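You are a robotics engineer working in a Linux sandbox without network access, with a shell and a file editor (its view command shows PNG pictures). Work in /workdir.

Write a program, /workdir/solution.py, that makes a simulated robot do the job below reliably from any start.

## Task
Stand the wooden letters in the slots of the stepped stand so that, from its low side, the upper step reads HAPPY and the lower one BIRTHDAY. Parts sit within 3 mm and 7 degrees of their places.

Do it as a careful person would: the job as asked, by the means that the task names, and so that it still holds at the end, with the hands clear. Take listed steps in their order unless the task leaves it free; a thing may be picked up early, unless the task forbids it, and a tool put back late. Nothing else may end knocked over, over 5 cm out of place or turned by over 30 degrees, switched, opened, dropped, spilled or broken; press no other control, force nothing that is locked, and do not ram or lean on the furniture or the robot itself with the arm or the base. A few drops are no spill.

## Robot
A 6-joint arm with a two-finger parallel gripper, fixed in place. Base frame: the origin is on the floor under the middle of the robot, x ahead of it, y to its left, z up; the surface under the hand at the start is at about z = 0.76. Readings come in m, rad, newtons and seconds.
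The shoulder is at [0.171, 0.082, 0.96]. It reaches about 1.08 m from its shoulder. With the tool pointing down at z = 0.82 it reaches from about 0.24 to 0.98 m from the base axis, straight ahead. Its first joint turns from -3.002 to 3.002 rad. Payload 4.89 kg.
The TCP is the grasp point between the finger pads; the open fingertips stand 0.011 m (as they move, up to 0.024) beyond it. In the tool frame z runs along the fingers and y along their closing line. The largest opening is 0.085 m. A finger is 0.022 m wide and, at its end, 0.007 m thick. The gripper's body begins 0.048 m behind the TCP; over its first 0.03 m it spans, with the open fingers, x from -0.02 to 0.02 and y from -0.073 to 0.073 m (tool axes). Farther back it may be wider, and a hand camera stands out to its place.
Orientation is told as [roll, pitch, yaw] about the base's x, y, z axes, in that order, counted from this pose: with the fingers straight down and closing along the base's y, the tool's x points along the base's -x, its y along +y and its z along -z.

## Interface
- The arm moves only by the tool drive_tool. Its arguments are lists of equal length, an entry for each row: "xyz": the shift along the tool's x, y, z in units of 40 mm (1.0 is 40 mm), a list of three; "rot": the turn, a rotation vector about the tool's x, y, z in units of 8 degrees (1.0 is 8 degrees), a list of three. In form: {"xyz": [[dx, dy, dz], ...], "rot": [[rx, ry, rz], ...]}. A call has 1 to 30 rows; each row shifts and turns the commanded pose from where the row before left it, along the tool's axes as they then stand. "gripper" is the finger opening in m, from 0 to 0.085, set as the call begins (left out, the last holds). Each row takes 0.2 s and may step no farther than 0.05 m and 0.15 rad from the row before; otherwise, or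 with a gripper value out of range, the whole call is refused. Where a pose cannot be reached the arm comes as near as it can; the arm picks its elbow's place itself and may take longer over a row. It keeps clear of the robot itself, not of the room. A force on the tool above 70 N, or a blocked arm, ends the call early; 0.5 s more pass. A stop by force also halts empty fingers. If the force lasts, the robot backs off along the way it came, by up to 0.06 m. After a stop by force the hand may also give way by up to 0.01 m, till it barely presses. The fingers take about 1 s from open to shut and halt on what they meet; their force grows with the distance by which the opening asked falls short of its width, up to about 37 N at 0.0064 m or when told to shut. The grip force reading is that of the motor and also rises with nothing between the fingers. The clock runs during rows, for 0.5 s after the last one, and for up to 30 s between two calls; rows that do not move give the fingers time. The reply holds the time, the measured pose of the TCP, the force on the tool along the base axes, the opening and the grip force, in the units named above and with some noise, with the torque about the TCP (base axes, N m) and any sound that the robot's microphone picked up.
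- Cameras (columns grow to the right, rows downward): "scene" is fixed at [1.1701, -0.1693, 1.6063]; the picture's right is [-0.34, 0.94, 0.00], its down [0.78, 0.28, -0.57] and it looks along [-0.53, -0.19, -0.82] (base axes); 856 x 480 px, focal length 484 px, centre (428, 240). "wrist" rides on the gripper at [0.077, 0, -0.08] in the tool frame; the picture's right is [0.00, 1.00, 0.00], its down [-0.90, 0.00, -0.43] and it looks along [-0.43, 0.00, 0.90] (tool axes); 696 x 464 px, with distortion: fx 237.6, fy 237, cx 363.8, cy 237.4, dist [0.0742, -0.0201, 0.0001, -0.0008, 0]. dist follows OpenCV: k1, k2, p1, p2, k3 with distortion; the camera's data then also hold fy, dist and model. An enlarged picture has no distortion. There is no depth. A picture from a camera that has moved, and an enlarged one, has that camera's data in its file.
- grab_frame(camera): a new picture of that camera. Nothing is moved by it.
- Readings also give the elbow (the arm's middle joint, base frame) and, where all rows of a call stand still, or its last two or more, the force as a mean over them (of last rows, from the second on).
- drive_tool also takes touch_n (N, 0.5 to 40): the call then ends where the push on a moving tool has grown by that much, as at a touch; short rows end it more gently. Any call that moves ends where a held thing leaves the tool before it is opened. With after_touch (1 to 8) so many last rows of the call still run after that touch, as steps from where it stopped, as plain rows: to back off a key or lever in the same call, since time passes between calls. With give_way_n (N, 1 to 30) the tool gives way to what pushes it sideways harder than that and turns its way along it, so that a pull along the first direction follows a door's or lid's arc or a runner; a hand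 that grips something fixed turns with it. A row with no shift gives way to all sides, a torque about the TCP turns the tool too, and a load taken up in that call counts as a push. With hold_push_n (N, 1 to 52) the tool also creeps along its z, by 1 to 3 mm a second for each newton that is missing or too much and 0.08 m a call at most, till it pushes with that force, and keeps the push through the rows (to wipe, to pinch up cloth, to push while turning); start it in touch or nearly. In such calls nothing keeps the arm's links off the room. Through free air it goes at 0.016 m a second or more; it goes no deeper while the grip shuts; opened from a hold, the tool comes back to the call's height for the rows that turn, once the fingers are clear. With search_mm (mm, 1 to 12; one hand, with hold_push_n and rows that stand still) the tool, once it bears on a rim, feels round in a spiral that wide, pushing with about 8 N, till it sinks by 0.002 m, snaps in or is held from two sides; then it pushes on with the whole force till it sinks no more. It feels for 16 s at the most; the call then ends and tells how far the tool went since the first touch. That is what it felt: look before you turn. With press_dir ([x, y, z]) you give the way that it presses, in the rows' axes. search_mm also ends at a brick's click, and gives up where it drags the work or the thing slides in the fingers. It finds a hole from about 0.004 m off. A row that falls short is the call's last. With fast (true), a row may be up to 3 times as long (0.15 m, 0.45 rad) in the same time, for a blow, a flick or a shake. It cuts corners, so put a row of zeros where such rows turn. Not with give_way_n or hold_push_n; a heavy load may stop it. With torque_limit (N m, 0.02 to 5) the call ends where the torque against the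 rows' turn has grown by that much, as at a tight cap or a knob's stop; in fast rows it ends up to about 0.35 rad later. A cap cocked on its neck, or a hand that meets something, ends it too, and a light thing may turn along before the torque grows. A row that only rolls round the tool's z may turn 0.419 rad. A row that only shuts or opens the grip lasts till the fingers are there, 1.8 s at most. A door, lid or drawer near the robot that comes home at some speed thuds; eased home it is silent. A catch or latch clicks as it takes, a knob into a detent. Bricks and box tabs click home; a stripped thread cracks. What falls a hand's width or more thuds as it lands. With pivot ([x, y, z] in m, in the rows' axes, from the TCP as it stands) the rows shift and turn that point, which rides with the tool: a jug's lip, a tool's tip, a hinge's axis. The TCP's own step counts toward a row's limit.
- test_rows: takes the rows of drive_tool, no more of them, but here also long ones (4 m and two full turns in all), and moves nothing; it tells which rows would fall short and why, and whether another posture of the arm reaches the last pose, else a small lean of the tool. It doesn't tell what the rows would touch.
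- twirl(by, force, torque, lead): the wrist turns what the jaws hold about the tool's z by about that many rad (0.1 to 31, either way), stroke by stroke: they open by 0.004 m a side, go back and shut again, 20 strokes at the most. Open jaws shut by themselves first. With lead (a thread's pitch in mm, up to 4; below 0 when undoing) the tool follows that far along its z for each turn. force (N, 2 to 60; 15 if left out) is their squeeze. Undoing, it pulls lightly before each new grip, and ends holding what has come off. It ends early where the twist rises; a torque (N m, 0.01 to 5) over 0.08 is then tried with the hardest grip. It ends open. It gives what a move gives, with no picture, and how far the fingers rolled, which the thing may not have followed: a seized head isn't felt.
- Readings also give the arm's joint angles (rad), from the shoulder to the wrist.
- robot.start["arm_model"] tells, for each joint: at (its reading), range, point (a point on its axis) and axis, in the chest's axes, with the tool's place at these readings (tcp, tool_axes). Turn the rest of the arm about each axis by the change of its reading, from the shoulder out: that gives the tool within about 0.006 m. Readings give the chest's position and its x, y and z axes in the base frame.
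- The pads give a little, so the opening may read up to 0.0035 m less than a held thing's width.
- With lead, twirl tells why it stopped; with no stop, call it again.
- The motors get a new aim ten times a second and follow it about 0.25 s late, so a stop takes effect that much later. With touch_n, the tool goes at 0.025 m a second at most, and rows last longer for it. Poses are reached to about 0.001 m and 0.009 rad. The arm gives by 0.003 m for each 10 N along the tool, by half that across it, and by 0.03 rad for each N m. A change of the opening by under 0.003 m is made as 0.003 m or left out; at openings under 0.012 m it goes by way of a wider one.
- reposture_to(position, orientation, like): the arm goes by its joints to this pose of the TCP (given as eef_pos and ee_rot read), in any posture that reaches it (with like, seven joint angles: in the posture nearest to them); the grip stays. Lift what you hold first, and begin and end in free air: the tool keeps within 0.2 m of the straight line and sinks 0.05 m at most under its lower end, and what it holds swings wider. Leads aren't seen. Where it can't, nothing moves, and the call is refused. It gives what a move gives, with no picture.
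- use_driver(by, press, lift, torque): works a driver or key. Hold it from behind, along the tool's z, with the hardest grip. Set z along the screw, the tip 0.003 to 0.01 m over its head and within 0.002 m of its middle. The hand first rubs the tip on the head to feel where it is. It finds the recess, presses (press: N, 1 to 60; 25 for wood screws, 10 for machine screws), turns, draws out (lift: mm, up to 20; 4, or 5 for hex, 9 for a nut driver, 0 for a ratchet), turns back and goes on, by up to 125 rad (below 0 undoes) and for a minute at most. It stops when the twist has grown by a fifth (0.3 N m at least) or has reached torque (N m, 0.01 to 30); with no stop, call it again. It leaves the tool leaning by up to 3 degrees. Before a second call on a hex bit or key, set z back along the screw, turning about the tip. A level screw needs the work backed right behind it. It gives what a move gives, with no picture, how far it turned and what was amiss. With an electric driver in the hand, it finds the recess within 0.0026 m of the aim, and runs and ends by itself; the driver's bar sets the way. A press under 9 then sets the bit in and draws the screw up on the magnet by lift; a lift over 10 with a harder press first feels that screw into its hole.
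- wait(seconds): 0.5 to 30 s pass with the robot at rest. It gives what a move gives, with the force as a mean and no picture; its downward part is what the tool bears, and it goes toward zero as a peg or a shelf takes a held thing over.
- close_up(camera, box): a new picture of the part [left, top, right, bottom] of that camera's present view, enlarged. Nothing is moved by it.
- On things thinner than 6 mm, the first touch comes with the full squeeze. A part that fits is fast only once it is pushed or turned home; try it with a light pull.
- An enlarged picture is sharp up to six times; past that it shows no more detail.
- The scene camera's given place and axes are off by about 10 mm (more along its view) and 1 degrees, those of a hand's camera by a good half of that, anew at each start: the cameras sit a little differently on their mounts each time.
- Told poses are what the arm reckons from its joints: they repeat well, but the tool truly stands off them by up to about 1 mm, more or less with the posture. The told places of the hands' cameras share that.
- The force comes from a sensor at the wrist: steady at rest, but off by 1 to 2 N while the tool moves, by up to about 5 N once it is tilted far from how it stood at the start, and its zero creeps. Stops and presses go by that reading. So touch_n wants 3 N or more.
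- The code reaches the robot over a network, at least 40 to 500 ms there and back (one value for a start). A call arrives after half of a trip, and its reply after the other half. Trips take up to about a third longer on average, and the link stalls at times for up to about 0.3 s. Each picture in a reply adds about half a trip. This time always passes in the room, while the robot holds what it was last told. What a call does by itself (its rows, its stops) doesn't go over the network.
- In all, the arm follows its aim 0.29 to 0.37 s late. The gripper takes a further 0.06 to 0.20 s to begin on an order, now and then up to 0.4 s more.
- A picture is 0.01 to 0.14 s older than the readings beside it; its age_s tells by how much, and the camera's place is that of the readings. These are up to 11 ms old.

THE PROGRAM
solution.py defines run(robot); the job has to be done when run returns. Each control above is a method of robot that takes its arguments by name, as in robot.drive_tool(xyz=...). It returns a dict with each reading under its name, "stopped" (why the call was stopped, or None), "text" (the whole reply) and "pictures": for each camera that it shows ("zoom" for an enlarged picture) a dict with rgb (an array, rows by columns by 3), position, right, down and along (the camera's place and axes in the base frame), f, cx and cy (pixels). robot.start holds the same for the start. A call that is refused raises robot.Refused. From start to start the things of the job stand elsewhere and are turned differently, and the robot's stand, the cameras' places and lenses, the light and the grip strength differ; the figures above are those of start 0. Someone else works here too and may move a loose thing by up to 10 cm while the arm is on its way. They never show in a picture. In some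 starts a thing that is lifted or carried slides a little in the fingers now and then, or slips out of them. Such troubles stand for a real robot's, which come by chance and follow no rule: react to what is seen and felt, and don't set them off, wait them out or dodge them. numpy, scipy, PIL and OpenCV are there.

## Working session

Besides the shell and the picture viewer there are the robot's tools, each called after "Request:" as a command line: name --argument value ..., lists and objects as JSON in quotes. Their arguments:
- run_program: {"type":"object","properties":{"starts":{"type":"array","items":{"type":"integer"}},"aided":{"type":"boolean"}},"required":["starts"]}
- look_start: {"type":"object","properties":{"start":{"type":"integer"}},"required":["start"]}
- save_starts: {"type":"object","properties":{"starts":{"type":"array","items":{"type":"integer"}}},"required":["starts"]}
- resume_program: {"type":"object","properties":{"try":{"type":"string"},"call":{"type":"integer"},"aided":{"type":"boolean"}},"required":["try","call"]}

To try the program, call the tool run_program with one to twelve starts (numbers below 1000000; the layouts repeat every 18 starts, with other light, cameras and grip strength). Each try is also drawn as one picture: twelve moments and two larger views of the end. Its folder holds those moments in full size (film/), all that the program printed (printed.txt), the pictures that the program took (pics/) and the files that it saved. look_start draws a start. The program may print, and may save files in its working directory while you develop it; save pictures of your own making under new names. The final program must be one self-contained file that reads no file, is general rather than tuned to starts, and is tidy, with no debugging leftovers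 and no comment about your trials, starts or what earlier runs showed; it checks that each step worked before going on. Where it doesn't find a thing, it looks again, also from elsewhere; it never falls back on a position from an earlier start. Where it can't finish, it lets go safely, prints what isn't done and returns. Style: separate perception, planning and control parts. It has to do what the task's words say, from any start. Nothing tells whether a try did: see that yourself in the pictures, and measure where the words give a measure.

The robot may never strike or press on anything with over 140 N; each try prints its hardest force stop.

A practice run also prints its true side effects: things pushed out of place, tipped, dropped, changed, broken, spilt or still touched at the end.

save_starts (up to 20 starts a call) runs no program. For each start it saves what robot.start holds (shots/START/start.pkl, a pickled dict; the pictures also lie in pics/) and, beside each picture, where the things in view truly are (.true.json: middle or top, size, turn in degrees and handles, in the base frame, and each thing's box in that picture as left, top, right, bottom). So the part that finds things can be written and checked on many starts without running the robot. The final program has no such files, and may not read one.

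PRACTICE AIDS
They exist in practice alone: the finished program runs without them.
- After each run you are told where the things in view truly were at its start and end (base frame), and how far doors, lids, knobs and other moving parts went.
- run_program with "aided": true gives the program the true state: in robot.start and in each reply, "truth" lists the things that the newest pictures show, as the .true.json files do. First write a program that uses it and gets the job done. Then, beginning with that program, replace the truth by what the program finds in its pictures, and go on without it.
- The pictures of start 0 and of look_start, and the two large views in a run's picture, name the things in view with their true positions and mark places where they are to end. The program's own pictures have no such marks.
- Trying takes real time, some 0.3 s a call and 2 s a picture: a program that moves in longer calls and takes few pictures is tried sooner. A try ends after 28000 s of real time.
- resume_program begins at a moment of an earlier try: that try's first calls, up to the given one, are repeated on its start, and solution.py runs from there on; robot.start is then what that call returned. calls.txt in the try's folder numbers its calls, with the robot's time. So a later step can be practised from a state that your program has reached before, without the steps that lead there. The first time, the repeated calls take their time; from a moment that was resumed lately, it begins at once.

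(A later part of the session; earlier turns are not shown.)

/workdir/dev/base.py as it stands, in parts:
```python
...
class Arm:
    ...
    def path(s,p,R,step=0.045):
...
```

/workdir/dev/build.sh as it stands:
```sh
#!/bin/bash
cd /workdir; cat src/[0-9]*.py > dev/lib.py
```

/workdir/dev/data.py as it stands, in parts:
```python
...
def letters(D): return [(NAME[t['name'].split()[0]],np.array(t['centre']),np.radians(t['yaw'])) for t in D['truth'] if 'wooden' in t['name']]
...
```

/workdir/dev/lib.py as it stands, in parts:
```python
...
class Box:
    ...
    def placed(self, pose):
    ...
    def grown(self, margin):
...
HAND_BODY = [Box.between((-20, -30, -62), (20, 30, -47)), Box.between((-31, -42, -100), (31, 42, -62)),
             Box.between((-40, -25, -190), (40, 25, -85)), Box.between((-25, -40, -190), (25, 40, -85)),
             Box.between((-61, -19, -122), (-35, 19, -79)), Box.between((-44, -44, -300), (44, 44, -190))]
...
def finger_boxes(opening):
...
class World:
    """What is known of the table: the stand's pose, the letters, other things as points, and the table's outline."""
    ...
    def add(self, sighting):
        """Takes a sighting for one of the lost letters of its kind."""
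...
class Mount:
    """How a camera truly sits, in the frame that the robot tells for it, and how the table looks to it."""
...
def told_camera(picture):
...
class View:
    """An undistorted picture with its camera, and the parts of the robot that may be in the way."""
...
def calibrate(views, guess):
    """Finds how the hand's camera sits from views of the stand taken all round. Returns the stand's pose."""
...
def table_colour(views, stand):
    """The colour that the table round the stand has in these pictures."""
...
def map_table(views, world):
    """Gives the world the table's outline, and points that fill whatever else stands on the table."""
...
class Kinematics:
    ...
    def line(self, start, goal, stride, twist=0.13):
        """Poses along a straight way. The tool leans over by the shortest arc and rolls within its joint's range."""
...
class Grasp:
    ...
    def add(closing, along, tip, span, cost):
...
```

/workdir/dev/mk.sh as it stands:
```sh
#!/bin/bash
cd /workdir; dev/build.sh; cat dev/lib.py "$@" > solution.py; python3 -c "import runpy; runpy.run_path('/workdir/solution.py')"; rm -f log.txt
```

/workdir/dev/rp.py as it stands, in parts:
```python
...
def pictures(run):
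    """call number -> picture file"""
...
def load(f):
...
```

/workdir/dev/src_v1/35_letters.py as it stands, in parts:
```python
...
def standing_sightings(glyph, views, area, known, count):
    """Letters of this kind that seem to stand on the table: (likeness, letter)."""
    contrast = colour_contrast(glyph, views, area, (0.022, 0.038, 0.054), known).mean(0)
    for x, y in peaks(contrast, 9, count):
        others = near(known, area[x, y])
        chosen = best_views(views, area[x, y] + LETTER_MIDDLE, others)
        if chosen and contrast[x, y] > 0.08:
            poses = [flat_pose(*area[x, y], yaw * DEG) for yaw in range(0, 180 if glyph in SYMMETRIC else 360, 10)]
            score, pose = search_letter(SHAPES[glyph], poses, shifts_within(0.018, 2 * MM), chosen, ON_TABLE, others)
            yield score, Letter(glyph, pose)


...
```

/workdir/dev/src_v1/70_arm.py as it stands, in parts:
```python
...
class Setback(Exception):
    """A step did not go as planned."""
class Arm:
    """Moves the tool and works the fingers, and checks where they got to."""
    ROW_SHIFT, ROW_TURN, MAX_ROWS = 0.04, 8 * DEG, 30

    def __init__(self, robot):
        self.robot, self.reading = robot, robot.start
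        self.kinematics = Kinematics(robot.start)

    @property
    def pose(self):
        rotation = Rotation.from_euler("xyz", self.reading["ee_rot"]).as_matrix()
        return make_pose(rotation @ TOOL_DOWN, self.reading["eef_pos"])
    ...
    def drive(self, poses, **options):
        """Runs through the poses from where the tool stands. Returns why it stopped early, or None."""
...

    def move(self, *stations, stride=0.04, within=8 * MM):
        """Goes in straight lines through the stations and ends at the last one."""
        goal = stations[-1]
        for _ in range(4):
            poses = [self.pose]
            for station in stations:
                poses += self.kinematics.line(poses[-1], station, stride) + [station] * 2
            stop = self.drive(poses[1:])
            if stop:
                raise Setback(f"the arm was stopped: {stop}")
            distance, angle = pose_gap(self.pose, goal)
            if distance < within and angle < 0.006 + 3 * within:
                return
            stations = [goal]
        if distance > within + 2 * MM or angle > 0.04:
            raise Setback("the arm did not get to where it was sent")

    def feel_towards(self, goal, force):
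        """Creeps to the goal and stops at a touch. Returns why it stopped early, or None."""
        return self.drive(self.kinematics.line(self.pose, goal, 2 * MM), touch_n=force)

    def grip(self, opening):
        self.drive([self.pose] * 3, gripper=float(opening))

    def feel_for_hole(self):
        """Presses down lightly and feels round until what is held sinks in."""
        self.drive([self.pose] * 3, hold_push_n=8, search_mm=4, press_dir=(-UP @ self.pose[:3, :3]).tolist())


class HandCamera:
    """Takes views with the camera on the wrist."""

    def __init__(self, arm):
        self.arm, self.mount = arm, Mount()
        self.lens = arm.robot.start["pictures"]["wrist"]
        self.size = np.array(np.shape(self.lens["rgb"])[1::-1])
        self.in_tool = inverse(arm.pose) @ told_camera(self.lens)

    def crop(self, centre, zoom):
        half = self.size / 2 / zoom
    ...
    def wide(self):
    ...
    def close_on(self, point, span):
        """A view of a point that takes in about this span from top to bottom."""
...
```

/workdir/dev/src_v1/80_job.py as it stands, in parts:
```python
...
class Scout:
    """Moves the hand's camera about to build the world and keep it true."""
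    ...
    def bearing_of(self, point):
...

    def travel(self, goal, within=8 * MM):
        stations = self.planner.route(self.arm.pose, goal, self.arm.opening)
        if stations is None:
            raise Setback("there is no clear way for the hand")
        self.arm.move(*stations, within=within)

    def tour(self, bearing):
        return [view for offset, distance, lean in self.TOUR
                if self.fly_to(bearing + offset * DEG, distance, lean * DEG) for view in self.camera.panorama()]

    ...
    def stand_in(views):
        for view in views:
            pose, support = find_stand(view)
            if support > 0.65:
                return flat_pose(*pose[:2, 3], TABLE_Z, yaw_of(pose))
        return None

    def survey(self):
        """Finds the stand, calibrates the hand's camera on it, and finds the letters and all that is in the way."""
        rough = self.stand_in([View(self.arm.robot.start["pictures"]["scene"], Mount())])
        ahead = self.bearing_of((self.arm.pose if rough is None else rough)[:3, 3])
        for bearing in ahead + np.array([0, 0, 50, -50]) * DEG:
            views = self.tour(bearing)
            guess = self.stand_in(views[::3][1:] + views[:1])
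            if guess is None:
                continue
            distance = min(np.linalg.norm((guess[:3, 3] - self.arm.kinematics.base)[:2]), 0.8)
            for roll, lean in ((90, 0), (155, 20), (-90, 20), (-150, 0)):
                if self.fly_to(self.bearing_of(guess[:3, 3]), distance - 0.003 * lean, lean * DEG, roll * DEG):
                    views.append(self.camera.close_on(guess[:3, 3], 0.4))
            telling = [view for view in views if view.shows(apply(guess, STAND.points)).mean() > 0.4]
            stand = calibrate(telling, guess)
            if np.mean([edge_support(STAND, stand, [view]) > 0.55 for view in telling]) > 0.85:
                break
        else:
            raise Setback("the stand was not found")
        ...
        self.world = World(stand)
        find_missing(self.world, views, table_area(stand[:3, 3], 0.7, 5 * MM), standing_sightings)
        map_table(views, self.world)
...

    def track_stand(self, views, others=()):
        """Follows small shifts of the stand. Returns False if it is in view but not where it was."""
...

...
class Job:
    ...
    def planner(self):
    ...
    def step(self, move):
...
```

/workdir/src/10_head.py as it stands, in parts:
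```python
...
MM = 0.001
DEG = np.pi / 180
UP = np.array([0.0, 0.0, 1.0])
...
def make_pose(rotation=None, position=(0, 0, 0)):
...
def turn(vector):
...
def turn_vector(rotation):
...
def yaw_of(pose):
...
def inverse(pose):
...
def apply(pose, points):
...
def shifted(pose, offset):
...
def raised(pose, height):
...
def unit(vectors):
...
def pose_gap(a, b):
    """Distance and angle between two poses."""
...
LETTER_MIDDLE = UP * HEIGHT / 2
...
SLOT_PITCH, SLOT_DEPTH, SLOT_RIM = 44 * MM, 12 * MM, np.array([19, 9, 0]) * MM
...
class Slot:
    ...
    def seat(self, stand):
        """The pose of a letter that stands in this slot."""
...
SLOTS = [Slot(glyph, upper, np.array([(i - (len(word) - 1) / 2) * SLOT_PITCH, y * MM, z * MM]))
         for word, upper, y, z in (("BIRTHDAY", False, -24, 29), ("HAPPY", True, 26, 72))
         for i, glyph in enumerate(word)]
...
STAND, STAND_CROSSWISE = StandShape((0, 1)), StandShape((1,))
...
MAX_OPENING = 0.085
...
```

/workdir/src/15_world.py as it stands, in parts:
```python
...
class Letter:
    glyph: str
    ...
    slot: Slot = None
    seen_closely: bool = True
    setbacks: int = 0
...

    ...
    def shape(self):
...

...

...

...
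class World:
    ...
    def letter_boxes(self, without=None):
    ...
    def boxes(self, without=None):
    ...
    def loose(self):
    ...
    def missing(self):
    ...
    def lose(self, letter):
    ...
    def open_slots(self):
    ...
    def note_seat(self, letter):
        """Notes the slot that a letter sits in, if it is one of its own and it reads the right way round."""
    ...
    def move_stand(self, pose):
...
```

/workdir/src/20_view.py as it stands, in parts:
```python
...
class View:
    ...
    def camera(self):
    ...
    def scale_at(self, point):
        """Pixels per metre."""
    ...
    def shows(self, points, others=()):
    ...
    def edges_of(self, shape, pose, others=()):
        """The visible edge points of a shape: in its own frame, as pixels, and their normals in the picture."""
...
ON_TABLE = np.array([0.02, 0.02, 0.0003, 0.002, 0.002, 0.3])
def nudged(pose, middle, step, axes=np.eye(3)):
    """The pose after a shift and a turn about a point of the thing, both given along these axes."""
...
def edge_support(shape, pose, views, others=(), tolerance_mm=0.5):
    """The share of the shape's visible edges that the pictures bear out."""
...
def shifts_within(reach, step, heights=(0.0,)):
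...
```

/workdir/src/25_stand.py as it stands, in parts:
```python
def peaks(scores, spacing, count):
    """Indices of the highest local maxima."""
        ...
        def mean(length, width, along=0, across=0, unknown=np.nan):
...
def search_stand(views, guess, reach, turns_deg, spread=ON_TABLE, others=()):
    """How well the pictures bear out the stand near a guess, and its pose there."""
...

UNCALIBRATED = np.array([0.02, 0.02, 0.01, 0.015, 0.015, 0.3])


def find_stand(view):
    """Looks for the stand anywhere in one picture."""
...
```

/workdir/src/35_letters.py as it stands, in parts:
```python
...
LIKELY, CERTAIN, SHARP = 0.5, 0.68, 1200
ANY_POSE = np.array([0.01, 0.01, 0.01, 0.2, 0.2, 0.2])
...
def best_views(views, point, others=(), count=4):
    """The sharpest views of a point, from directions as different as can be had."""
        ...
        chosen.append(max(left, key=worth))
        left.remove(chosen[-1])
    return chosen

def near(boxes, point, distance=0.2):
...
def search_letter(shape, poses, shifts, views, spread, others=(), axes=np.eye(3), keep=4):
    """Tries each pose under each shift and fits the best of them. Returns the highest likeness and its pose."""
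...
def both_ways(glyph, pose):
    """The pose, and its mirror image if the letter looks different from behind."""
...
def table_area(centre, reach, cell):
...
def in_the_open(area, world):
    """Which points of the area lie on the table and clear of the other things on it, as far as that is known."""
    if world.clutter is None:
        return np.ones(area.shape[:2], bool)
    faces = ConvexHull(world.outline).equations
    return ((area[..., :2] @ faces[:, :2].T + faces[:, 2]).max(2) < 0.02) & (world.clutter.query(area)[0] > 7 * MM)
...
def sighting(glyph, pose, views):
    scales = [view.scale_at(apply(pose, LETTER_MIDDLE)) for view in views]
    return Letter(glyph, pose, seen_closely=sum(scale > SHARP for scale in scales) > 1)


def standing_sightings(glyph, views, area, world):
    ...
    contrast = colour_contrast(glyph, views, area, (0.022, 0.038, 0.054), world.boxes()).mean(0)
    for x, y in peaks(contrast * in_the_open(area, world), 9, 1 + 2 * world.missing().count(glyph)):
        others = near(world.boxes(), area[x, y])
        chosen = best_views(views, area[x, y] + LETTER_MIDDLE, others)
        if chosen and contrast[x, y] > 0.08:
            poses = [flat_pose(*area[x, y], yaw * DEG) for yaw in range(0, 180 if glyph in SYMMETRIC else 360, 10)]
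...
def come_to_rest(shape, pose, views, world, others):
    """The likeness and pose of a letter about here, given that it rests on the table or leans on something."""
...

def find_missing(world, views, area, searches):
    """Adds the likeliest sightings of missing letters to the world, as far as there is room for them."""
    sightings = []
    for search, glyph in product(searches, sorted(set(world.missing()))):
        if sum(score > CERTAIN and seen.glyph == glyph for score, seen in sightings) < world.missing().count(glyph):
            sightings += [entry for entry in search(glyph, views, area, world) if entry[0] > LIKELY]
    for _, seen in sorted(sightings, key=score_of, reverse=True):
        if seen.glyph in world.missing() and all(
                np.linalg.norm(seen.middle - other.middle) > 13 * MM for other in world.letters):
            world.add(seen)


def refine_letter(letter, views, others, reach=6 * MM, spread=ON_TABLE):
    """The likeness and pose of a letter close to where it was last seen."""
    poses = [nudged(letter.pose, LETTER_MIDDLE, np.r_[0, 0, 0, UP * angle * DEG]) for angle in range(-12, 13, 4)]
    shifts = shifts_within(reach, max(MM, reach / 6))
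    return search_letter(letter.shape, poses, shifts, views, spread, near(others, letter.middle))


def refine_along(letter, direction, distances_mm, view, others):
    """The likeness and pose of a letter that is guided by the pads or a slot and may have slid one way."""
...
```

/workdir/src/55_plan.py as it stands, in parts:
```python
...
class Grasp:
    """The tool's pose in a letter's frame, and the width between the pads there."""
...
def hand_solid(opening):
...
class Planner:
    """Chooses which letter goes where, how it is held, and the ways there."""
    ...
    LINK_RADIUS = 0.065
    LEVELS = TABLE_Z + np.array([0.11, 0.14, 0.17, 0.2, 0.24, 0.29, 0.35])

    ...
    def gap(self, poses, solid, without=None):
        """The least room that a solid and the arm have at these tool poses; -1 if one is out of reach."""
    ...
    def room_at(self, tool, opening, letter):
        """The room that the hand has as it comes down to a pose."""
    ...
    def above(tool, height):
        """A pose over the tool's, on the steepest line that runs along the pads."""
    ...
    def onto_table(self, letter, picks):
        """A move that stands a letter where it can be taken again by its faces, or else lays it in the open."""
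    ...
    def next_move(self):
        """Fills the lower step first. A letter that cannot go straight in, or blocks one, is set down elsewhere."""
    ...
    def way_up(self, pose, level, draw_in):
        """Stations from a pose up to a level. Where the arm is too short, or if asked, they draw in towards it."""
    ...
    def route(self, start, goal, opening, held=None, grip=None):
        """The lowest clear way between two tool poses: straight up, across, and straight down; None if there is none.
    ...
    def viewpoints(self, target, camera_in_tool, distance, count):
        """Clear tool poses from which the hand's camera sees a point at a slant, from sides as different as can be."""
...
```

```bash
cd /workdir && python3 - <<'E'
def sub(f,a,b):
    s=open(f).read(); assert s.count(a)>=1,(f,a); open(f,'w').write(s.replace(a,b))
L='src/35_letters.py'; A='src/70_arm.py'; P='src/55_plan.py'
sub('src/15_world.py','seen_closely','confirmed')
sub(L,'''    scales = [view.scale_at(apply(pose, LETTER_MIDDLE)) for view in views]
    return Letter(glyph, pose, seen_closely=sum(scale > SHARP for scale in scales) > 1)
''','''    """A letter as it was seen. One that has fallen counts as confirmed only if it was seen from close by."""
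    letter = Letter(glyph, pose)
    letter.confirmed = letter.upright or sum(view.scale_at(letter.middle) > SHARP for view in views) > 1
    return letter
''')
sub(L,'peaks(contrast * in_the_open(area, world), 9,','peaks(contrast, 9,')
sub(L,'''    """Which points of the area lie on the table and clear of the other things on it, as far as that is known."""
    if world.clutter is None:
        return np.ones(area.shape[:2], bool)
''','''    """Which points of the area lie on the table and clear of the other things on it."""
''')
sub(L,'''def refine_letter(letter, views, others, reach=6 * MM, spread=ON_TABLE):
    """The likeness and pose of a letter close to where it was last seen."""
    poses = [nudged(letter.pose, LETTER_MIDDLE, np.r_[0, 0, 0, UP * angle * DEG]) for angle in range(-12, 13, 4)]
    shifts = shifts_within(reach, max(MM, reach / 6))
    return search_letter(letter.shape, poses, shifts, views, spread, near(others, letter.middle))
''','''def recheck_letter(letter, views, world):
    """The likeness and pose of a letter where it was last seen, from several sides."""
    others = near(world.boxes(letter), letter.middle)
    _, pose = search_letter(letter.shape, both_ways(letter.glyph, letter.pose), shifts_within(4 * MM, 2 * MM), views,
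                            ANY_POSE * 0.2, others)
    return come_to_rest(letter.shape, pose, views, world, others)


def refine_letter(letter, view, others):
    """The likeness and pose of a letter that may stand a little aside of where it was last seen."""
    poses = [nudged(letter.pose, LETTER_MIDDLE, np.r_[0, 0, 0, UP * angle * DEG]) for angle in range(-12, 13, 4)]
    return search_letter(letter.shape, poses, shifts_within(9 * MM, MM), [view], ON_TABLE, near(others, letter.middle))
''')
sub(P,'np.array([0.11, 0.14, 0.17, 0.2, 0.24, 0.29, 0.35])','np.array([0.125, 0.15, 0.175, 0.2, 0.24, 0.29, 0.35])')
s=open(A).read(); i=s.index('    def move(self'); j=s.index('class HandCamera')
open(A,'w').write(s[:i]+'''    def move(self, *stations, stride=0.04, within=8 * MM):
        """Goes in straight lines through the stations and ends at the last one."""
        goal = stations[-1]
        for _ in range(3):
            poses = [self.pose]
            for station in stations:
                poses += self.kinematics.line(poses[-1], station, stride) + [station] * 2
            stop = self.drive(poses[1:])
            if stop:
                raise Setback(f"the arm {stop.split(';')[0]}")
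            distance, angle = pose_gap(self.pose, goal)
            if distance < within and angle < 0.01 + 3 * within:
                return
            stations = [goal]
        if distance > within + 2 * MM or angle > 0.04:
            raise Setback("the arm did not get to where it was sent")

    def feel_towards(self, goal, stride):
        """Creeps to the goal and stops at a touch. Returns why it stopped early, or None."""
        return self.drive(self.kinematics.line(self.pose, goal, stride), touch_n=self.TOUCH_N)

    def shift_by(self, offset):
        """A small correction. The arm makes no steps under a millimetre, so it goes by whole ones."""
        steps = np.trunc(offset / MM + 0.45 * np.sign(offset))
        if steps.any():
            self.drive([shifted(self.pose, steps * MM)] * 2)
        return steps.any()

    def grip(self, opening):
        self.drive([self.pose] * 3, gripper=float(min(opening, MAX_OPENING)))

    def wiggle_down(self, radius):
        """Presses down lightly and goes once round a small square, so that what is held finds its way in."""
        square = np.array([(0, 0), (1, 0), (1, 1), (0, 1), (-1, 1), (-1, 0), (-1, -1), (0, -1), (1, -1), (1, 0), (0, 0)])
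        self.drive([shifted(self.pose, np.r_[corner * radius, 0]) for corner in square],
                   hold_push_n=self.TOUCH_N, press_dir=(-UP @ self.pose[:3, :3]).tolist())


'''+s[j:])
sub(A,'    ROW_SHIFT, ROW_TURN, MAX_ROWS = 0.04, 8 * DEG, 30\n','    ROW_SHIFT, ROW_TURN, MAX_ROWS, TOUCH_N = 0.04, 8 * DEG, 30, 5\n')
J='src/80_job.py'; s=open(J).read()
i=s.index('    def travel(self'); j=s.index('    def tour(self')
s=s[:i]+'''    def travel(self, goal):
        stations = self.planner.route(self.arm.pose, goal, self.arm.opening)
        if stations is None:
            raise Setback("there is no clear way for the hand")
        self.arm.move(*stations)

'''+s[j:]
s=s.replace('pose, support = find_stand(view)','support, pose = find_stand(view)')
s=s.replace('table_area(stand[:3, 3], 0.7, 5 * MM), standing_sightings)','table_area(stand[:3, 3], 0.7, 5 * MM), [standing_sightings])')
i=s.index('    def track_stand(self')
s=s[:i]+'''    def track_stand(self, views):
        """Follows small shifts of the stand. Returns False if it is in view but not where it was."""
        stand, others = self.world.stand, self.world.letter_boxes()
        if sum(len(view.edges_of(STAND_CROSSWISE, stand, others)[0]) for view in views) < 15:
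            return True
        support, pose = search_stand(views, stand, 12 * MM, (-2, 0, 2), NUDGED, others)
        if support > 0.5:
            self.world.move_stand(pose)
        return support > 0.5

    def update(self, views, centre, reach):
        """Brings the world in line with fresh views, and looks for lost letters within reach of a centre."""
        world = self.world
        clearest = sorted(views, key=lambda view: -view.shows(apply(world.stand, STAND.points)).mean())[:4]
        if not self.track_stand(clearest) and (guess := self.stand_in(clearest)) is not None:
            world.move_stand(guess)
            self.track_stand(clearest)
        for letter in list(world.letters):
            chosen = best_views(views, letter.middle, near(world.boxes(letter), letter.middle))
            chosen = [view for view in chosen if view.scale_at(letter.middle) > 600]
            if len(chosen) > 1:
                score, letter.pose = recheck_letter(letter, chosen, world)
                world.note_seat(letter)
                if score < LIKELY:
                    world.lose(letter)
        area = table_area(np.r_[centre[:2], world.table_z], reach, 5 * MM)
        find_missing(world, views, area, [seated_sightings, standing_sightings, fallen_sightings])

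    def look_round(self, point):
        """Looks closely, and from all sides, at the table round a point."""
        centre, views = np.r_[point[:2], self.world.table_z + 0.03], []
        for pose in self.planner.viewpoints(centre, self.camera.in_tool, 0.32, 4):
            self.travel(pose)
            views += [self.camera.wide(), self.camera.close_on(centre, 0.3)]
        self.update(views, centre, 0.3)

    def look_everywhere(self, turn_aside):
        centre = self.world.stand[:3, 3]
        views = self.tour(self.bearing_of(centre) + turn_aside)
        self.update(views, centre, 0.7)
        if not self.world.lost and all(letter.confirmed for letter in self.world.letters):
            map_table(views, self.world)


class Handler:
    """Takes up, carries and puts down one letter at a time, and checks each step."""
    SEATED = 3 * MM

    def __init__(self, scout):
        self.scout, self.arm, self.camera = scout, scout.arm, scout.camera
        self.world, self.planner = scout.world, scout.planner
        self.held = self.grip = self.span = None

    def transfer(self, move):
        self.pick(move)
        if move.slot:
            self.insert(move.slot, move.target)
        else:
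            self.set_down(move.target)

    def sight(self, letter):
        """Takes a close look at a letter under the hand and corrects its pose."""
        score, pose = refine_letter(letter, self.camera.close_on(letter.middle, 0.1), self.world.boxes(letter))
        if score < (0.35 if letter.setbacks else 0.55):
            raise Setback(f"the {letter.glyph} is not where it should be")
        letter.pose = pose

    def pick(self, move):
        letter, grasp = move.letter, move.grasp
        self.arm.grip(move.opening)
        self.scout.travel(self.planner.above(letter.pose @ grasp.tool, Planner.HOVER))
        self.sight(letter)
        tool = letter.pose @ grasp.tool
        if self.planner.room_at(tool, move.opening, letter) < 0:
            raise Setback(f"there is no room to take the {letter.glyph}")
        self.arm.move(self.planner.above(tool, Planner.HOVER - 10 * MM), within=1.5 * MM)
        if self.arm.feel_towards(tool, 4 * MM):
            raise Setback(f"the fingers met something on the way to the {letter.glyph}")
        self.arm.grip(0)
        if abs(self.arm.opening - grasp.span) > 4 * MM:
            self.arm.grip(move.opening)
            raise Setback(f"the fingers did not close on the {letter.glyph} as planned")
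        # The pads centre and square the letter; along them it stays where it was.
        off = inverse(tool) @ self.arm.pose
        along_pads = make_pose(turn(turn_vector(off[:3, :3]) * (0, 1, 0)), off[:3, 3] * (1, 0, 1))
        self.held, self.span, self.grip, letter.slot = letter, grasp.span, inverse(grasp.tool @ along_pads), None
        self.look_at_held(unit(np.cross(tool[:3, 1], UP)), (-12, 12), least=0)

    def check_hold(self):
        self.held.pose = self.arm.pose @ self.grip
        if self.arm.opening < 5 * MM:
            raise Setback(f"the {self.held.glyph} has slipped out of the fingers")

    def look_at_held(self, direction=None, distances_mm=(0, 16), least=1.5 * MM):
        """Finds how far the letter has slid between the pads: downwards, unless another direction is given."""
        self.check_hold()
        letter, across = self.held, self.arm.pose[:3, 1]
        direction = unit(across * across[2] - UP) if direction is None else direction
        view = self.camera.close_on(letter.middle, 0.085)
        score, pose = refine_along(letter, direction, distances_mm, view, self.world.boxes(letter))
        if score > 0.35 and pose_gap(pose, letter.pose)[0] > least:
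            letter.pose, self.grip = pose, inverse(self.arm.pose) @ pose

    def height_over(self, target):
        self.check_hold()
        return self.held.pose[2, 3] - target[2, 3]

    def carry(self, target):
        """Lifts the held letter and brings it over its target."""
        goal = raised(target @ inverse(self.grip), Planner.HOVER)
        stations = self.planner.route(self.arm.pose, goal, self.span, self.held, self.grip)
        if stations is None:
            raise Setback(f"there is no clear way for the {self.held.glyph}")
        self.arm.move(*stations[:-1], stride=0.03)
        self.look_at_held()

    def line_up(self, target, height):
        """Brings the held letter straight over its target and feels its way down to a height above it."""
        tool = target @ inverse(self.grip)
        if self.planner.gap([tool], hand_solid(round(self.span, 3)), self.held) < 0:
            raise Setback(f"the {self.held.glyph} sits too badly in the fingers")
        over = raised(tool, max(height, self.arm.pose[2, 3] - tool[2, 3]))
        if np.greater(pose_gap(self.arm.pose, over), (2.5 * MM, DEG)).any():
            self.arm.move(over, stride=0.02, within=2 * MM)
        self.arm.feel_towards(raised(tool, height), 4 * MM)
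        self.check_hold()

    def lower_onto(self, target):
        """Goes straight down till the held letter meets something. Returns how far it then is above its target."""
        self.arm.feel_towards(raised(self.arm.pose, -max(self.height_over(target), 0) - 2 * MM), 2 * MM)
        return self.height_over(target)

    def enter(self, seat):
        """Lowers the held letter into its slot. Returns False if it stays on the rim."""
        self.line_up(seat, SLOT_DEPTH + 5 * MM)
        for _ in range(3):
            if not self.arm.shift_by((seat - self.arm.pose @ self.grip)[:3, 3] * (1, 1, 0)):
                break
        if self.lower_onto(seat) > self.SEATED:
            self.look_at_held()
        for radius in (MM, 2 * MM, 2 * MM):
            if self.SEATED < self.height_over(seat) < SLOT_DEPTH + 1.5 * MM:
                self.arm.wiggle_down(radius)
                self.lower_onto(seat)
        return self.height_over(seat) < self.SEATED

    def release(self):
        self.check_hold()
        self.arm.grip(self.arm.opening + Planner.RELEASE)
        self.held = None
        self.arm.move(self.planner.above(self.arm.pose, Planner.HOVER), stride=0.015)

    def insert(self, slot, target):
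        letter, in_stand = self.held, inverse(self.world.stand) @ target

        def sight_seat():
            view = self.camera.close_on(slot.seat(self.world.stand)[:3, 3] + UP * SLOT_DEPTH, 0.2)
            if not self.scout.track_stand([view]):
                raise Setback("the stand is not where it was")
            return self.world.stand @ in_stand, view

        for _ in range(3):
            self.carry(self.world.stand @ in_stand)
            if self.enter(sight_seat()[0]):
                break
        else:
            raise Setback(f"the {letter.glyph} does not go into its slot")
        self.release()
        letter.pose, view = sight_seat()
        score, letter.pose = refine_along(letter, UP, (0, 14), view, self.world.boxes(letter))
        self.world.note_seat(letter)
        if score < 0.4 or letter.slot is not slot:
            raise Setback(f"the {letter.glyph} does not seem to sit in its slot")

    def set_down(self, target):
        letter = self.held
        letter.parkings += 1
        self.carry(target)
        self.line_up(target, 12 * MM)
        if self.lower_onto(raised(target, -2 * MM)) > 5 * MM:
            self.look_at_held()
        if self.height_over(target) > 8 * MM:
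            raise Setback(f"the {letter.glyph} met something above the table")
        self.release()
        letter.pose = target
        self.sight(letter)

    def free_hand(self):
        """Sets down whatever is still held, and lifts the hand clear."""
        if self.held is not None:
            self.arm.grip(0)
            try:
                self.check_hold()
                move = self.planner.onto_table(self.held, [(0, Grasp(inverse(self.grip), self.span, 0), self.span)])
                if move:
                    self.set_down(move.target)
            except Setback as setback:
                print(f"Setback: {setback}.")
        if self.held is not None:
            if self.arm.opening > 5 * MM:
                self.arm.feel_towards(raised(self.arm.pose, self.world.table_z + 0.03 - self.arm.pose[2, 3]), 3 * MM)
            self.arm.grip(self.span + Planner.RELEASE)
            self.world.lose(self.held)
            self.held = None
        self.arm.move(*self.planner.way_up(self.arm.pose, self.world.table_z + 0.2, False), stride=0.02)


class Job:
    """Works through the letters, and starts afresh from what it sees whenever a step goes wrong."""
    MAX_STEPS = 80
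    SEARCH_TURNS = np.array([8, -8, 25, -25]) * DEG

    def __init__(self, robot):
        self.arm = Arm(robot)
        self.scout = Scout(self.arm, HandCamera(self.arm))
        self.handler = self.trouble_at = None
        self.searches, self.inspected = 0, True

    def work(self):
        self.scout.survey()
        self.handler = Handler(self.scout)
        for _ in range(self.MAX_STEPS):
            try:
                if not (self.look_again() or self.move_next()):
                    return
            except Setback as setback:
                print(f"Setback: {setback}.")
                self.trouble_at = self.arm.pose[:3, 3]

    def look_again(self):
        """Clears up the most pressing doubt about where the letters are. Returns False if there is none."""
        world = self.scout.world
        doubtful = [letter for letter in world.letters if not letter.confirmed]
        if self.trouble_at is not None:
            self.handler.free_hand()
            self.scout.look_round(self.trouble_at)
            self.trouble_at = None
        elif doubtful:
            doubtful[0].confirmed = True
            self.scout.look_round(doubtful[0].middle)
        elif world.lost and self.searches < len(self.SEARCH_TURNS):
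            self.searches += 1
            self.scout.look_everywhere(self.SEARCH_TURNS[self.searches - 1])
        else:
            self.searches *= bool(world.lost)
            return False
        return True

    def move_next(self):
        """Moves one letter, or inspects the stand when one of its steps is done. Returns False at the end."""
        world, move = self.scout.world, self.scout.planner.next_move()
        upper_begun = any(letter.slot and letter.slot.upper for letter in world.letters)
        if not self.inspected and (move is None or (move.slot and move.slot.upper and not upper_begun)):
            self.inspected = True
            self.scout.look_round(world.stand[:3, 3])
        elif move is None:
            return False
        else:
            self.inspected = False
            try:
                self.handler.transfer(move)
            except Setback:
                move.letter.setbacks += 1
                raise
        return True

    def finish(self):
        """Leaves the hand empty and clear, and tells what is not done."""
        if self.handler:
            try:
                self.handler.free_hand()
            except (Setback, self.arm.robot.Refused) as reason:
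                print(f"The hand could not be lifted clear: {reason}.")
        undone = self.scout.world.open_slots() if self.handler else SLOTS
        for slot in undone:
            print(f"Not done: the {slot.glyph} on the {'upper' if slot.upper else 'lower'} step.")
        if not undone:
            print("The stand reads HAPPY BIRTHDAY.")


def run(robot):
    job = Job(robot)
    try:
        job.work()
    except (Setback, robot.Refused) as reason:
        print(f"Stopped: {reason}.")
    job.finish()
'''
open(J,'w').write(s)
sub('src/25_stand.py','''UNCALIBRATED = np.array([0.02, 0.02, 0.01, 0.015, 0.015, 0.3])
''','''UNCALIBRATED = np.array([0.02, 0.02, 0.01, 0.015, 0.015, 0.3])
NUDGED = np.array([0.004, 0.004, 0.0003, 0.001, 0.001, 0.02])
''')
E
cat > dev/hook.py <<'E'


# ---- development hook: logs the steps and compares with the truth where it is given
import pickle, time
LOG=open('log.txt','w'); JOB=[]; T0=time.time()
def say(*a): _print(round(JOB[0].arm.reading['clock']),*a,file=LOG,flush=True)
_print=print
def print(*a,**k):
    _print(*a,**k)
    if 'file' not in k: say('>>',*a)
def wrap(owner,name,after):
    f=owner[name] if isinstance(owner,dict) else getattr(owner,name)
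    def g(*a,**k):
        r=f(*a,**k); after(r,*a,**k); return r
    if isinstance(owner,dict): owner[name]=g
    else: setattr(owner,name,g)
G=globals()
def delta(a,b):
    d=inverse(a)@b; m=apply(d,LETTER_MIDDLE)-LETTER_MIDDLE; return ' '.join(f'{v:.1f}' for v in m*1000)+' | '+' '.join(f'{v:.1f}' for v in turn_vector(d[:3,:3])/DEG)
def tell(l): return (l.glyph,np.round(l.middle,3).tolist(),round(np.arccos(np.clip(l.pose[2,2],-1,1))/DEG),round(np.arcsin(np.clip(l.pose[2,1],-1,1))/DEG))
wrap(G,'refine_along',lambda r,l,d,ds,view,o: say('  along',ds[1],l.glyph,round(r[0],2),delta(l.pose,r[1])))
wrap(G,'refine_letter',lambda r,l,view,o: say('  sight',l.glyph,round(r[0],2),delta(l.pose,r[1])))
RE=[]
wrap(G,'recheck_letter',lambda r,l,views,w: RE.append(f'{l.glyph}{round(r[0]*100)}'+(f'({delta(l.pose,r[1])})' if np.greater(pose_gap(l.pose,r[1]),(2.5*MM,4*DEG)).any() else '')))
wrap(G,'search_stand',lambda r,views,guess,reach,*a,**k: reach<0.02 and say('  stand',round(r[0],2),delta(guess,r[1])))
wrap(G,'calibrate',lambda r,views,guess: say('calibrated',len(views),np.round(r[:3,3],4),round(yaw_of(r)/DEG,2),np.round(np.percentile([edge_support(STAND,r,[v]) for v in views],[0,15,50]),2)))
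def _logged(f):
    def g(glyph,views,area,world):
        out=list(f(glyph,views,area,world))
        if world.clutter is not None: say('  ',f.__name__[:6],[(round(s,2),*tell(l)) for s,l in out if s>0.3])
        else: RE.append(glyph+'/'.join(str(round(s*100)) for s,l in out))
        return out
    return g
for _n in ('seated_sightings','standing_sightings','fallen_sightings'): G[_n]=_logged(G[_n])
def _found(r,w,views,area,f):
    say('LOOKED',len(views),' '.join(RE),'missing',w.missing(),[tell(l) for l in w.loose() if not l.upright]); RE.clear()
wrap(G,'find_missing',_found)
def _move(m,p):
    if m: say('MOVE',m.letter.glyph,'slot' if m.slot else 'park' if m.target[2,2]>0.9 else 'lay',round(m.grasp.span*1000),'tilt',round(np.arccos(min(1,-(m.letter.pose@m.grasp.tool)[2,2]))/DEG),'cost',round(m.cost,1),np.round(m.letter.middle,3),'real',round(time.time()-T0))
    else: say('NO MOVE',[tell(l) for l in p.world.loose()],'real',round(time.time()-T0))
    if not m and p.world.loose(): pickle.dump(p.world,open(f'world{round(JOB[0].arm.reading["clock"])}.pkl','wb')) if False else np.save(f'world{round(JOB[0].arm.reading["clock"])}.npy',dict(stand=p.world.stand,letters=[(l.glyph,l.pose) for l in p.world.letters],clutter=p.world.clutter.data,outline=p.world.outline),allow_pickle=True)
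wrap(Planner,'next_move',_move)
wrap(Handler,'lower_onto',lambda r,j,target: say('  lower',round(r*1000,1),delta(target,j.arm.pose@j.grip)))
wrap(Arm,'wiggle_down',lambda r,a,radius: say('  WIGGLE',radius*1000))
wrap(Job,'__init__',lambda r,j,robot: JOB.append(j))
E
dev/mk.sh dev/hook.py; cat dev/t_stand.py | head -30; cat dev/ds.py | head -40
```

```text
from ds import *
cal={}
for i in map(int,sys.argv[2:]):
    D=load(i); V,wm,sm=views(D); T0=true_stand(D); t1=time.time(); g=T0@flat_pose(0.005,0.005,0,0.01)
    S=[v for v in V if v.tag[0] in('stand','tile','wide')]; S=[v for v in S if v.shows(apply(g,STAND.points)).mean()>0.4]
    T=calibrate(S,g); L=true_letters(D); sb=[b.placed(T) for b in STAND_BOXES]; W=[v for v in V if v.tag[0]!='scene']; e=[]
    for gl,q in L:
        vs=best_views(W,q[:3,3]+UP*0.03,sb)
        if vs:
            p=align(SHAPES[gl],q,vs,ON_TABLE,(3,2,1.5,1,.7,.5),sb); e.append(np.r_[(p-q)[:2,3]*1000,(yaw_of(inverse(q)@p))/DEG,edge_support(SHAPES[gl],p,vs,sb)])
    e=np.array(e)
    print(i,len(S),np.round((T[:3,3]-T0[:3,3])*1000,1),round(np.degrees(yaw_of(T)-yaw_of(T0)),2),np.round(wm.offset[:3,3]*1000,1),np.round(turn_vector(wm.offset[:3,:3])*1000),np.round(np.percentile([edge_support(STAND,T,[v]) for v in S],[0,50]),2),round(time.time()-t1),'|',np.round(np.median(e,0),2),np.round(np.std(e,0),1)[:3])
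    cal[i]=(T,wm.offset)
pickle.dump(cal,open(f'/tmp/cal{sys.argv[1]}.pkl','wb'))
import sys; sys.path.insert(0,'/workdir/dev')
from lib import *
import lib, pickle, time
from data import load, letters, thing
def hand_at(pose,opening=0.085):
    T=make_pose(pose[1],pose[0]); return [b.grown(0.004).placed(T) for b in finger_boxes(opening)+HAND_BODY[:1]]
def views(D):
    wm,sm=Mount(),Mount(); out=[]
    for d in D['views']:
        v=View(d['pic'],wm,hand_at(d['pose'])) if d['cam']=='wrist' else View(d['pic'],sm)
        v.tag=d['tag']; v.rec=d; out.append(v)
    return out,wm,sm
def true_stand(D):
    t=thing(D,'stand'); return flat_pose(*t['centre'][:2],0.76,np.radians(t['yaw']))
def true_letters(D): return [(g,flat_pose(c[0],c[1],0.76,y)) for g,c,y in letters(D)]
def draw(v,items,im=None,r=10):
    im=v.rgb[:,:,::-1].copy() if im is None else im
    for shape,pose in items:
        for u in v.edges_of(shape,pose)[1]: cv2.circle(im,tuple(np.round(u*16).astype(int)),r,(0,255,0),-1,cv2.LINE_AA,4)
    return im
def sheet(ims,cols,name='a',size=None):
    if size: ims=[cv2.resize(i,size,interpolation=cv2.INTER_AREA) for i in ims]
    ims=list(ims)
    while len(ims)%cols: ims.append(ims[0]*0)
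    cv2.imwrite(f'/workdir/view/{name}.png',np.vstack([np.hstack(ims[k:k+cols]) for k in range(0,len(ims),cols)]))
```

```bash
cd /workdir && cat > dev/replay.py <<'E'
import sys,os; sys.path.insert(0,'/workdir/dev')
from lib import *
import lib,pickle,time,rp,glob
class Replay:
    def __init__(s,run,start_pose=None):
        s.files=rp.pictures(run); s.dir=glob.glob(f'/workdir/runs/{run}*')[0]
        s.times={int(l.split()[0]):float(l.split()[1]) for l in open(s.dir+'/calls.txt')}
        s.mount=Mount(); s.in_tool=make_pose(Rotation.from_matrix(np.column_stack([[0,1,0],[-.902,0,-.431],[-.431,0,.902]])).as_matrix(),(0.077,0,-0.08))
        cache=f'/tmp/replay_{os.path.basename(s.dir)}.pkl'
        if not os.path.exists(cache):
            t=float(open(s.dir+'/log.txt').readline().split()[0])+0.6
            V=[s.view(c,0.085) for c in s.files if s.times[c]<=t]
            guess=Scout.stand_in(V[:24:3][1:]+V[:1]); telling=[v for v in V if v.shows(apply(guess,STAND.points)).mean()>0.4]
            stand=calibrate(telling,guess); s.mount.table_rgb=table_colour(telling,stand); w=World(stand)
            find_missing(w,V,table_area(stand[:3,3],0.7,5*MM),[standing_sightings]); map_table(V,w)
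            pickle.dump((s.mount.offset,s.mount.table_rgb,stand,[(l.glyph,l.pose) for l in w.letters],w.clutter.data,w.outline),open(cache,'wb'))
        s.mount.offset,s.mount.table_rgb,s.stand,s.letters,s.clutter,s.outline=pickle.load(open(cache,'rb'))
    def world(s,letters=None,stand=None):
        w=World(s.stand if stand is None else stand,clutter=cKDTree(s.clutter),outline=s.outline)
        for g,p in s.letters if letters is None else letters: w.add(Letter(g,p))
        return w
    def view(s,call,opening=0.03):
        p=rp.load(s.files[call]); tool=told_camera(p)@inverse(s.in_tool)
        v=View(p,s.mount,[b.grown(3*MM).placed(tool) for b in finger_boxes(opening+7*MM)+HAND_BODY[:1]]); v.tool=tool; v.call=call; return v
    def at(s,t,n,opening=0.03): return [s.view(c,opening) for c in [c for c in s.files if s.times[c]<=t+0.6][-n:]]
def tell(l): return (l.glyph,np.round(l.middle,3).tolist(),round(np.arccos(np.clip(l.pose[2,2],-1,1))/DEG),l.slot is not None)
E
cat > /tmp/t1.py <<'E'
from replay import *
R=Replay('010'); print(R.stand[:3,3],len(R.letters))
for t in (1440,1896,2390,2796,2948):
    V=R.at(t,8); w=R.world([]); sc=Scout(None,None); sc.world=w; t0=time.time()
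    def lg(f):
        def g(glyph,views,area,world):
            out=list(f(glyph,views,area,world)); 
            if out and glyph in 'DAP': print('   ',f.__name__[:6],[(round(s,2),)+tell(l)[:3] for s,l in out if s>0.35])
            return out
        return g
    for s in SLOTS[:8]:
        if s.glyph!='D': w.add(Letter(s.glyph,s.seat(w.stand)))
    cl=sorted(V,key=lambda view: -view.shows(apply(w.stand,STAND.points)).mean())[:4]
    sup,p=search_stand(cl,w.stand,12*MM,(-2,0,2),NUDGED,w.letter_boxes()); w.move_stand(p)
    print(t,round(sup,2),np.round(p[:3,3],4),round(yaw_of(p)/DEG,1),round(time.time()-t0,1))
    out=[]
    for l in w.letters:
        ch=[v for v in best_views(V,l.middle,near(w.boxes(l),l.middle)) if v.scale_at(l.middle)>600]
        if len(ch)>1: s,q=recheck_letter(l,ch,w); out.append(f'{l.glyph}{s:.2f}/{pose_gap(q,l.pose)[0]*1000:.1f}')
    print('  ',out,round(time.time()-t0,1))
    c=np.mean([v.eye for v in V],0); w.lost=[l for l in w.lost if l.glyph in 'DP']
    find_missing(w,V,table_area(np.r_[c[:2],w.table_z],0.3,5*MM),[lg(f) for f in (seated_sightings,standing_sightings,fallen_sightings)])
    print('  ',[tell(l) for l in w.letters[7:]],round(time.time()-t0,1))
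E
cd dev && cp /tmp/t1.py t1.py && OMP_NUM_THREADS=1 python3 t1.py
```

```text
[ 0.70641232 -0.21826776  0.75871017] 13
1440 0.66 [ 0.6976 -0.2214  0.7591] -132.3 0.6
   ['B0.71/0.8', 'I0.69/0.8', 'R0.65/3.9', 'T0.18/5.7', 'H0.63/0.5'] 1.4
    seated [(np.float64(0.66), 'D', [0.635, -0.254, 0.806], 0)]
    standi [(np.float64(0.36), 'D', [0.636, -0.245, 0.789], 0)]
    fallen []
   [('D', [0.635, -0.254, 0.807], 0, True)] 17.0
1896 0.71 [ 0.6975 -0.2222  0.7589] -132.5 0.5
   ['B0.00/4.3', 'I0.70/0.6', 'R0.68/2.2', 'T0.26/3.5', 'H0.65/0.5'] 1.5
    standi [(np.float64(0.66), 'P', [0.436, -0.246, 0.789], 0)]
    fallen []
    fallen []
   [('P', [0.436, -0.246, 0.789], 0, False)] 10.6
2390 0.73 [ 0.6967 -0.2185  0.759 ] -131.9 0.6
   ['R0.72/0.6', 'T0.78/0.4', 'H0.65/1.0', 'A0.71/0.4', 'Y0.72/0.4'] 2.2
    seated [(np.float64(0.71), 'D', [0.635, -0.252, 0.807], 0)]
    standi [(np.float64(0.75), 'P', [0.501, -0.354, 0.79], 0)]
    fallen [(np.float64(0.75), 'P', [0.501, -0.354, 0.79], 0), (np.float64(0.7), 'P', [0.561, -0.173, 0.766], 90)]
   [('P', [0.501, -0.354, 0.79], 0, False), ('D', [0.635, -0.252, 0.807], 0, True), ('P', [0.561, -0.173, 0.766], 90, False)] 26.7
2796 0.69 [ 0.6968 -0.2184  0.7591] -132.0 0.5
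   ['B0.71/0.5', 'I0.72/1.0', 'R0.73/0.6', 'T0.69/0.4', 'H0.67/1.1'] 1.4
    seated [(np.float64(0.89), 'D', [0.635, -0.252, 0.807], 0)]
    standi []
    fallen [(np.float64(0.76), 'P', [0.686, -0.025, 0.767], 90)]
   [('D', [0.635, -0.251, 0.807], 0, True), ('P', [0.686, -0.025, 0.767], 90, False)] 20.5
2948 0.66 [ 0.6967 -0.2182  0.7588] -131.9 0.6
   ['B0.62/0.7', 'I0.72/0.8', 'R0.77/2.9', 'T0.68/0.3', 'H0.60/0.9', 'A0.68/0.8', 'Y0.72/0.7'] 1.6
    seated [(np.float64(0.72), 'D', [0.635, -0.252, 0.807], 0)]
    seated [(np.float64(0.79), 'P', [0.686, -0.268, 0.85], 0)]
    standi [(np.float64(0.8), 'P', [0.737, -0.357, 0.79], 0)]
   [('P', [0.737, -0.357, 0.79], 0, False), ('P', [0.687, -0.268, 0.85], 0, True), ('D', [0.635, -0.251, 0.807], 0, True)] 3.1
```

```bash
cd /workdir && python3 - <<'E'
def sub(f,a,b):
    s=open(f).read(); assert s.count(a)>=1,(f,a); open(f,'w').write(s.replace(a,b))
L='src/35_letters.py'
sub(L,'''        left.remove(chosen[-1])
''','''        left = [view for view in left if np.linalg.norm(view.eye - chosen[-1].eye) > 0.03]
''')
sub(L,'if chosen and contrast[x, y] > 0.08','if len(chosen) > 1 and contrast[x, y] > 0.08')
s=open(L).read(); i=s.index('def find_missing('); j=s.index('def recheck_letter(')
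open(L,'w').write(s[:i]+'''def find_missing(world, views, area, searches):
    """Adds the likeliest sightings of missing letters to the world, as far as there is room for them."""
    def add_above(least):
        for score, seen in sorted(sightings, key=score_of, reverse=True):
            if score > least and seen.glyph in world.missing() and all(
                    np.linalg.norm(seen.middle - other.middle) > 13 * MM for other in world.letters):
                world.add(seen)

    sightings = []
    for search in searches:
        sightings += [entry for glyph in sorted(set(world.missing())) for entry in search(glyph, views, area, world)]
        add_above(CERTAIN)
    add_above(LIKELY)


'''+s[j:])
E
dev/mk.sh dev/hook.py; cat dev/t_all.py
```

```text
from ds import *
cal=pickle.load(open('/workdir/dev/cal.pkl','rb'))
for i in map(int,sys.argv[1:]):
    D=load(i); V,wm,sm=views(D); T,wm.offset=cal[i]; L=true_letters(D); t=time.time()
    W=[v for v in V if v.tag[0] in('tile','stand','wide')]; wm.table_rgb=table_colour(W,T); w=World(T)
    area=table_area(T[:3,3],0.65,0.005); S=[s for g in SHAPES for s in standing_sightings(g,W,area,w.boxes(),2+2*w.missing().count(g))]
    def good(l):
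        return any(g==l.glyph and pose_gap(q,l.pose)[0]<0.004 and (pose_gap(q,l.pose)[1]<0.1 or g in SYMMETRIC and pose_gap(q,l.pose)[1]>3.04) for g,q in L)
    admit(w,S); t1=time.time()
    print(i,round(t1-t),'missing',w.missing(),'bad',[l.glyph for l in w.letters if not good(l)],'low',[(l.glyph,round(s*100)) for s,l in S if l in w.letters and s<0.62],'false',[(l.glyph,round(s*100)) for s,l in S if s>0.42 and not good(l)])
    w.letters=[Letter(g,q) for g,q in L]; map_table(W,w); pickle.dump(w,open(f'/tmp/world{i}.pkl','wb'))
```

Request:
run_program --starts '[29,36]'

```text
start 29: the program ran to its end; ended at 630 s after 299 calls; force stops 0; side effects: none; picture: runs/014_start29/film.png
truly, at the start (base frame, m): stepped letter stand middle [0.706, -0.217, 0.796], turned -133.0 degrees; red wooden letter middle [0.643, -0.12, 0.791], turned -31.0 degrees; yellow wooden letter middle [0.74, 0.018, 0.791], turned 89.0 degrees; blue wooden letter middle [0.436, -0.245, 0.791], turned -122.0 degrees; blue wooden letter middle [0.501, -0.353, 0.791], turned 8.0 degrees; green wooden letter middle [1.041, -0.056, 0.791], turned -107.0 degrees; orange wooden letter middle [0.411, -0.363, 0.791], turned -79.0 degrees; teal wooden letter middle [0.89, -0.005, 0.791], turned -42.0 degrees; pink wooden letter middle [0.626, -0.175, 0.791], turned 111.0 degrees; purple wooden letter middle [0.561, -0.401, 0.791], turned 16.0 degrees; red wooden letter middle [0.977, -0.011, 0.791], turned -140.0 degrees; white wooden letter middle [0.464, -0.418, 0.791], turned 2.0 degrees; yellow wooden letter middle [0.885, 0.082, 0.791], turned -115.0 degrees; green wooden letter middle [0.543, -0.106, 0.791], turned 12.0 degrees
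truly, at the end (base frame, m): stepped letter stand middle [0.707, -0.217, 0.796], turned -133.0 degrees; red wooden letter middle [0.786, -0.17, 0.851], turned 47.0 degrees; yellow wooden letter middle [0.614, -0.282, 0.808], turned 47.0 degrees; blue wooden letter middle [0.696, -0.267, 0.851], turned -132.0 degrees; blue wooden letter middle [0.726, -0.235, 0.851], turned -132.0 degrees; green wooden letter middle [0.666, -0.3, 0.851], turned -133.0 degrees; orange wooden letter middle [0.793, -0.088, 0.808], turned -133.0 degrees; teal wooden letter middle [0.763, -0.12, 0.808], turned -132.0 degrees; pink wooden letter middle [0.733, -0.153, 0.808], turned -132.0 degrees; purple wooden letter middle [0.704, -0.185, 0.808], turned 47.0 degrees; red wooden letter middle [0.675, -0.217, 0.808], turned -133.0 degrees; white wooden letter middle [0.644, -0.25, 0.808], turned -133.0 degrees; yellow wooden letter middle [0.755, -0.203, 0.851], turned -133.0 degrees; green wooden letter middle [0.585, -0.314, 0.808], turned 48.0 degrees; side plate middle [0.919, -0.297, 0.789], turned -70.0 degrees; side plate middle [0.92, -0.297, 0.782], turned -43.0 degrees
The stand reads HAPPY BIRTHDAY.

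start 36: the program ran to its end; ended at 658 s after 296 calls; force stops 0; side effects: none; picture: runs/014_start36/film.png
truly, at the start (base frame, m): stepped letter stand middle [0.717, -0.423, 0.796], turned -134.0 degrees; red wooden letter middle [0.379, -0.603, 0.791], turned 168.0 degrees; yellow wooden letter middle [0.74, -0.227, 0.791], turned -51.0 degrees; blue wooden letter middle [0.464, -0.574, 0.791], turned 44.0 degrees; blue wooden letter middle [0.513, -0.407, 0.791], turned -26.0 degrees; green wooden letter middle [0.977, -0.204, 0.791], turned 40.0 degrees; orange wooden letter middle [0.504, -0.524, 0.791], turned -147.0 degrees; teal wooden letter middle [0.826, -0.208, 0.791], turned -152.0 degrees; pink wooden letter middle [0.686, -0.247, 0.791], turned 23.0 degrees; purple wooden letter middle [0.575, -0.44, 0.791], turned -74.0 degrees; red wooden letter middle [0.841, -0.134, 0.791], turned -114.0 degrees; white wooden letter middle [0.459, -0.639, 0.791], turned -93.0 degrees; yellow wooden letter middle [0.683, -0.334, 0.791], turned -70.0 degrees; green wooden letter middle [0.618, -0.288, 0.791], turned 128.0 degrees
truly, at the end (base frame, m): stepped letter stand middle [0.717, -0.424, 0.796], turned -134.0 degrees; red wooden letter middle [0.797, -0.379, 0.851], turned -134.0 degrees; yellow wooden letter middle [0.766, -0.41, 0.851], turned -134.0 degrees; blue wooden letter middle [0.736, -0.442, 0.851], turned -134.0 degrees; blue wooden letter middle [0.705, -0.473, 0.851], turned -135.0 degrees; green wooden letter middle [0.675, -0.505, 0.851], turned 46.0 degrees; orange wooden letter middle [0.807, -0.296, 0.808], turned -134.0 degrees; teal wooden letter middle [0.777, -0.328, 0.808], turned -134.0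 degrees; pink wooden letter middle [0.746, -0.36, 0.808], turned -134.0 degrees; purple wooden letter middle [0.716, -0.391, 0.808], turned -134.0 degrees; red wooden letter middle [0.684, -0.423, 0.808], turned -134.0 degrees; white wooden letter middle [0.655, -0.454, 0.808], turned -134.0 degrees; yellow wooden letter middle [0.624, -0.486, 0.808], turned -134.0 degrees; green wooden letter middle [0.592, -0.518, 0.808], turned 46.0 degrees; side plate middle [0.919, -0.509, 0.789], turned -70.0 degrees; side plate middle [0.92, -0.509, 0.782], turned -43.0 degrees
Setback: the stand is not where it was.
The stand reads HAPPY BIRTHDAY.
```

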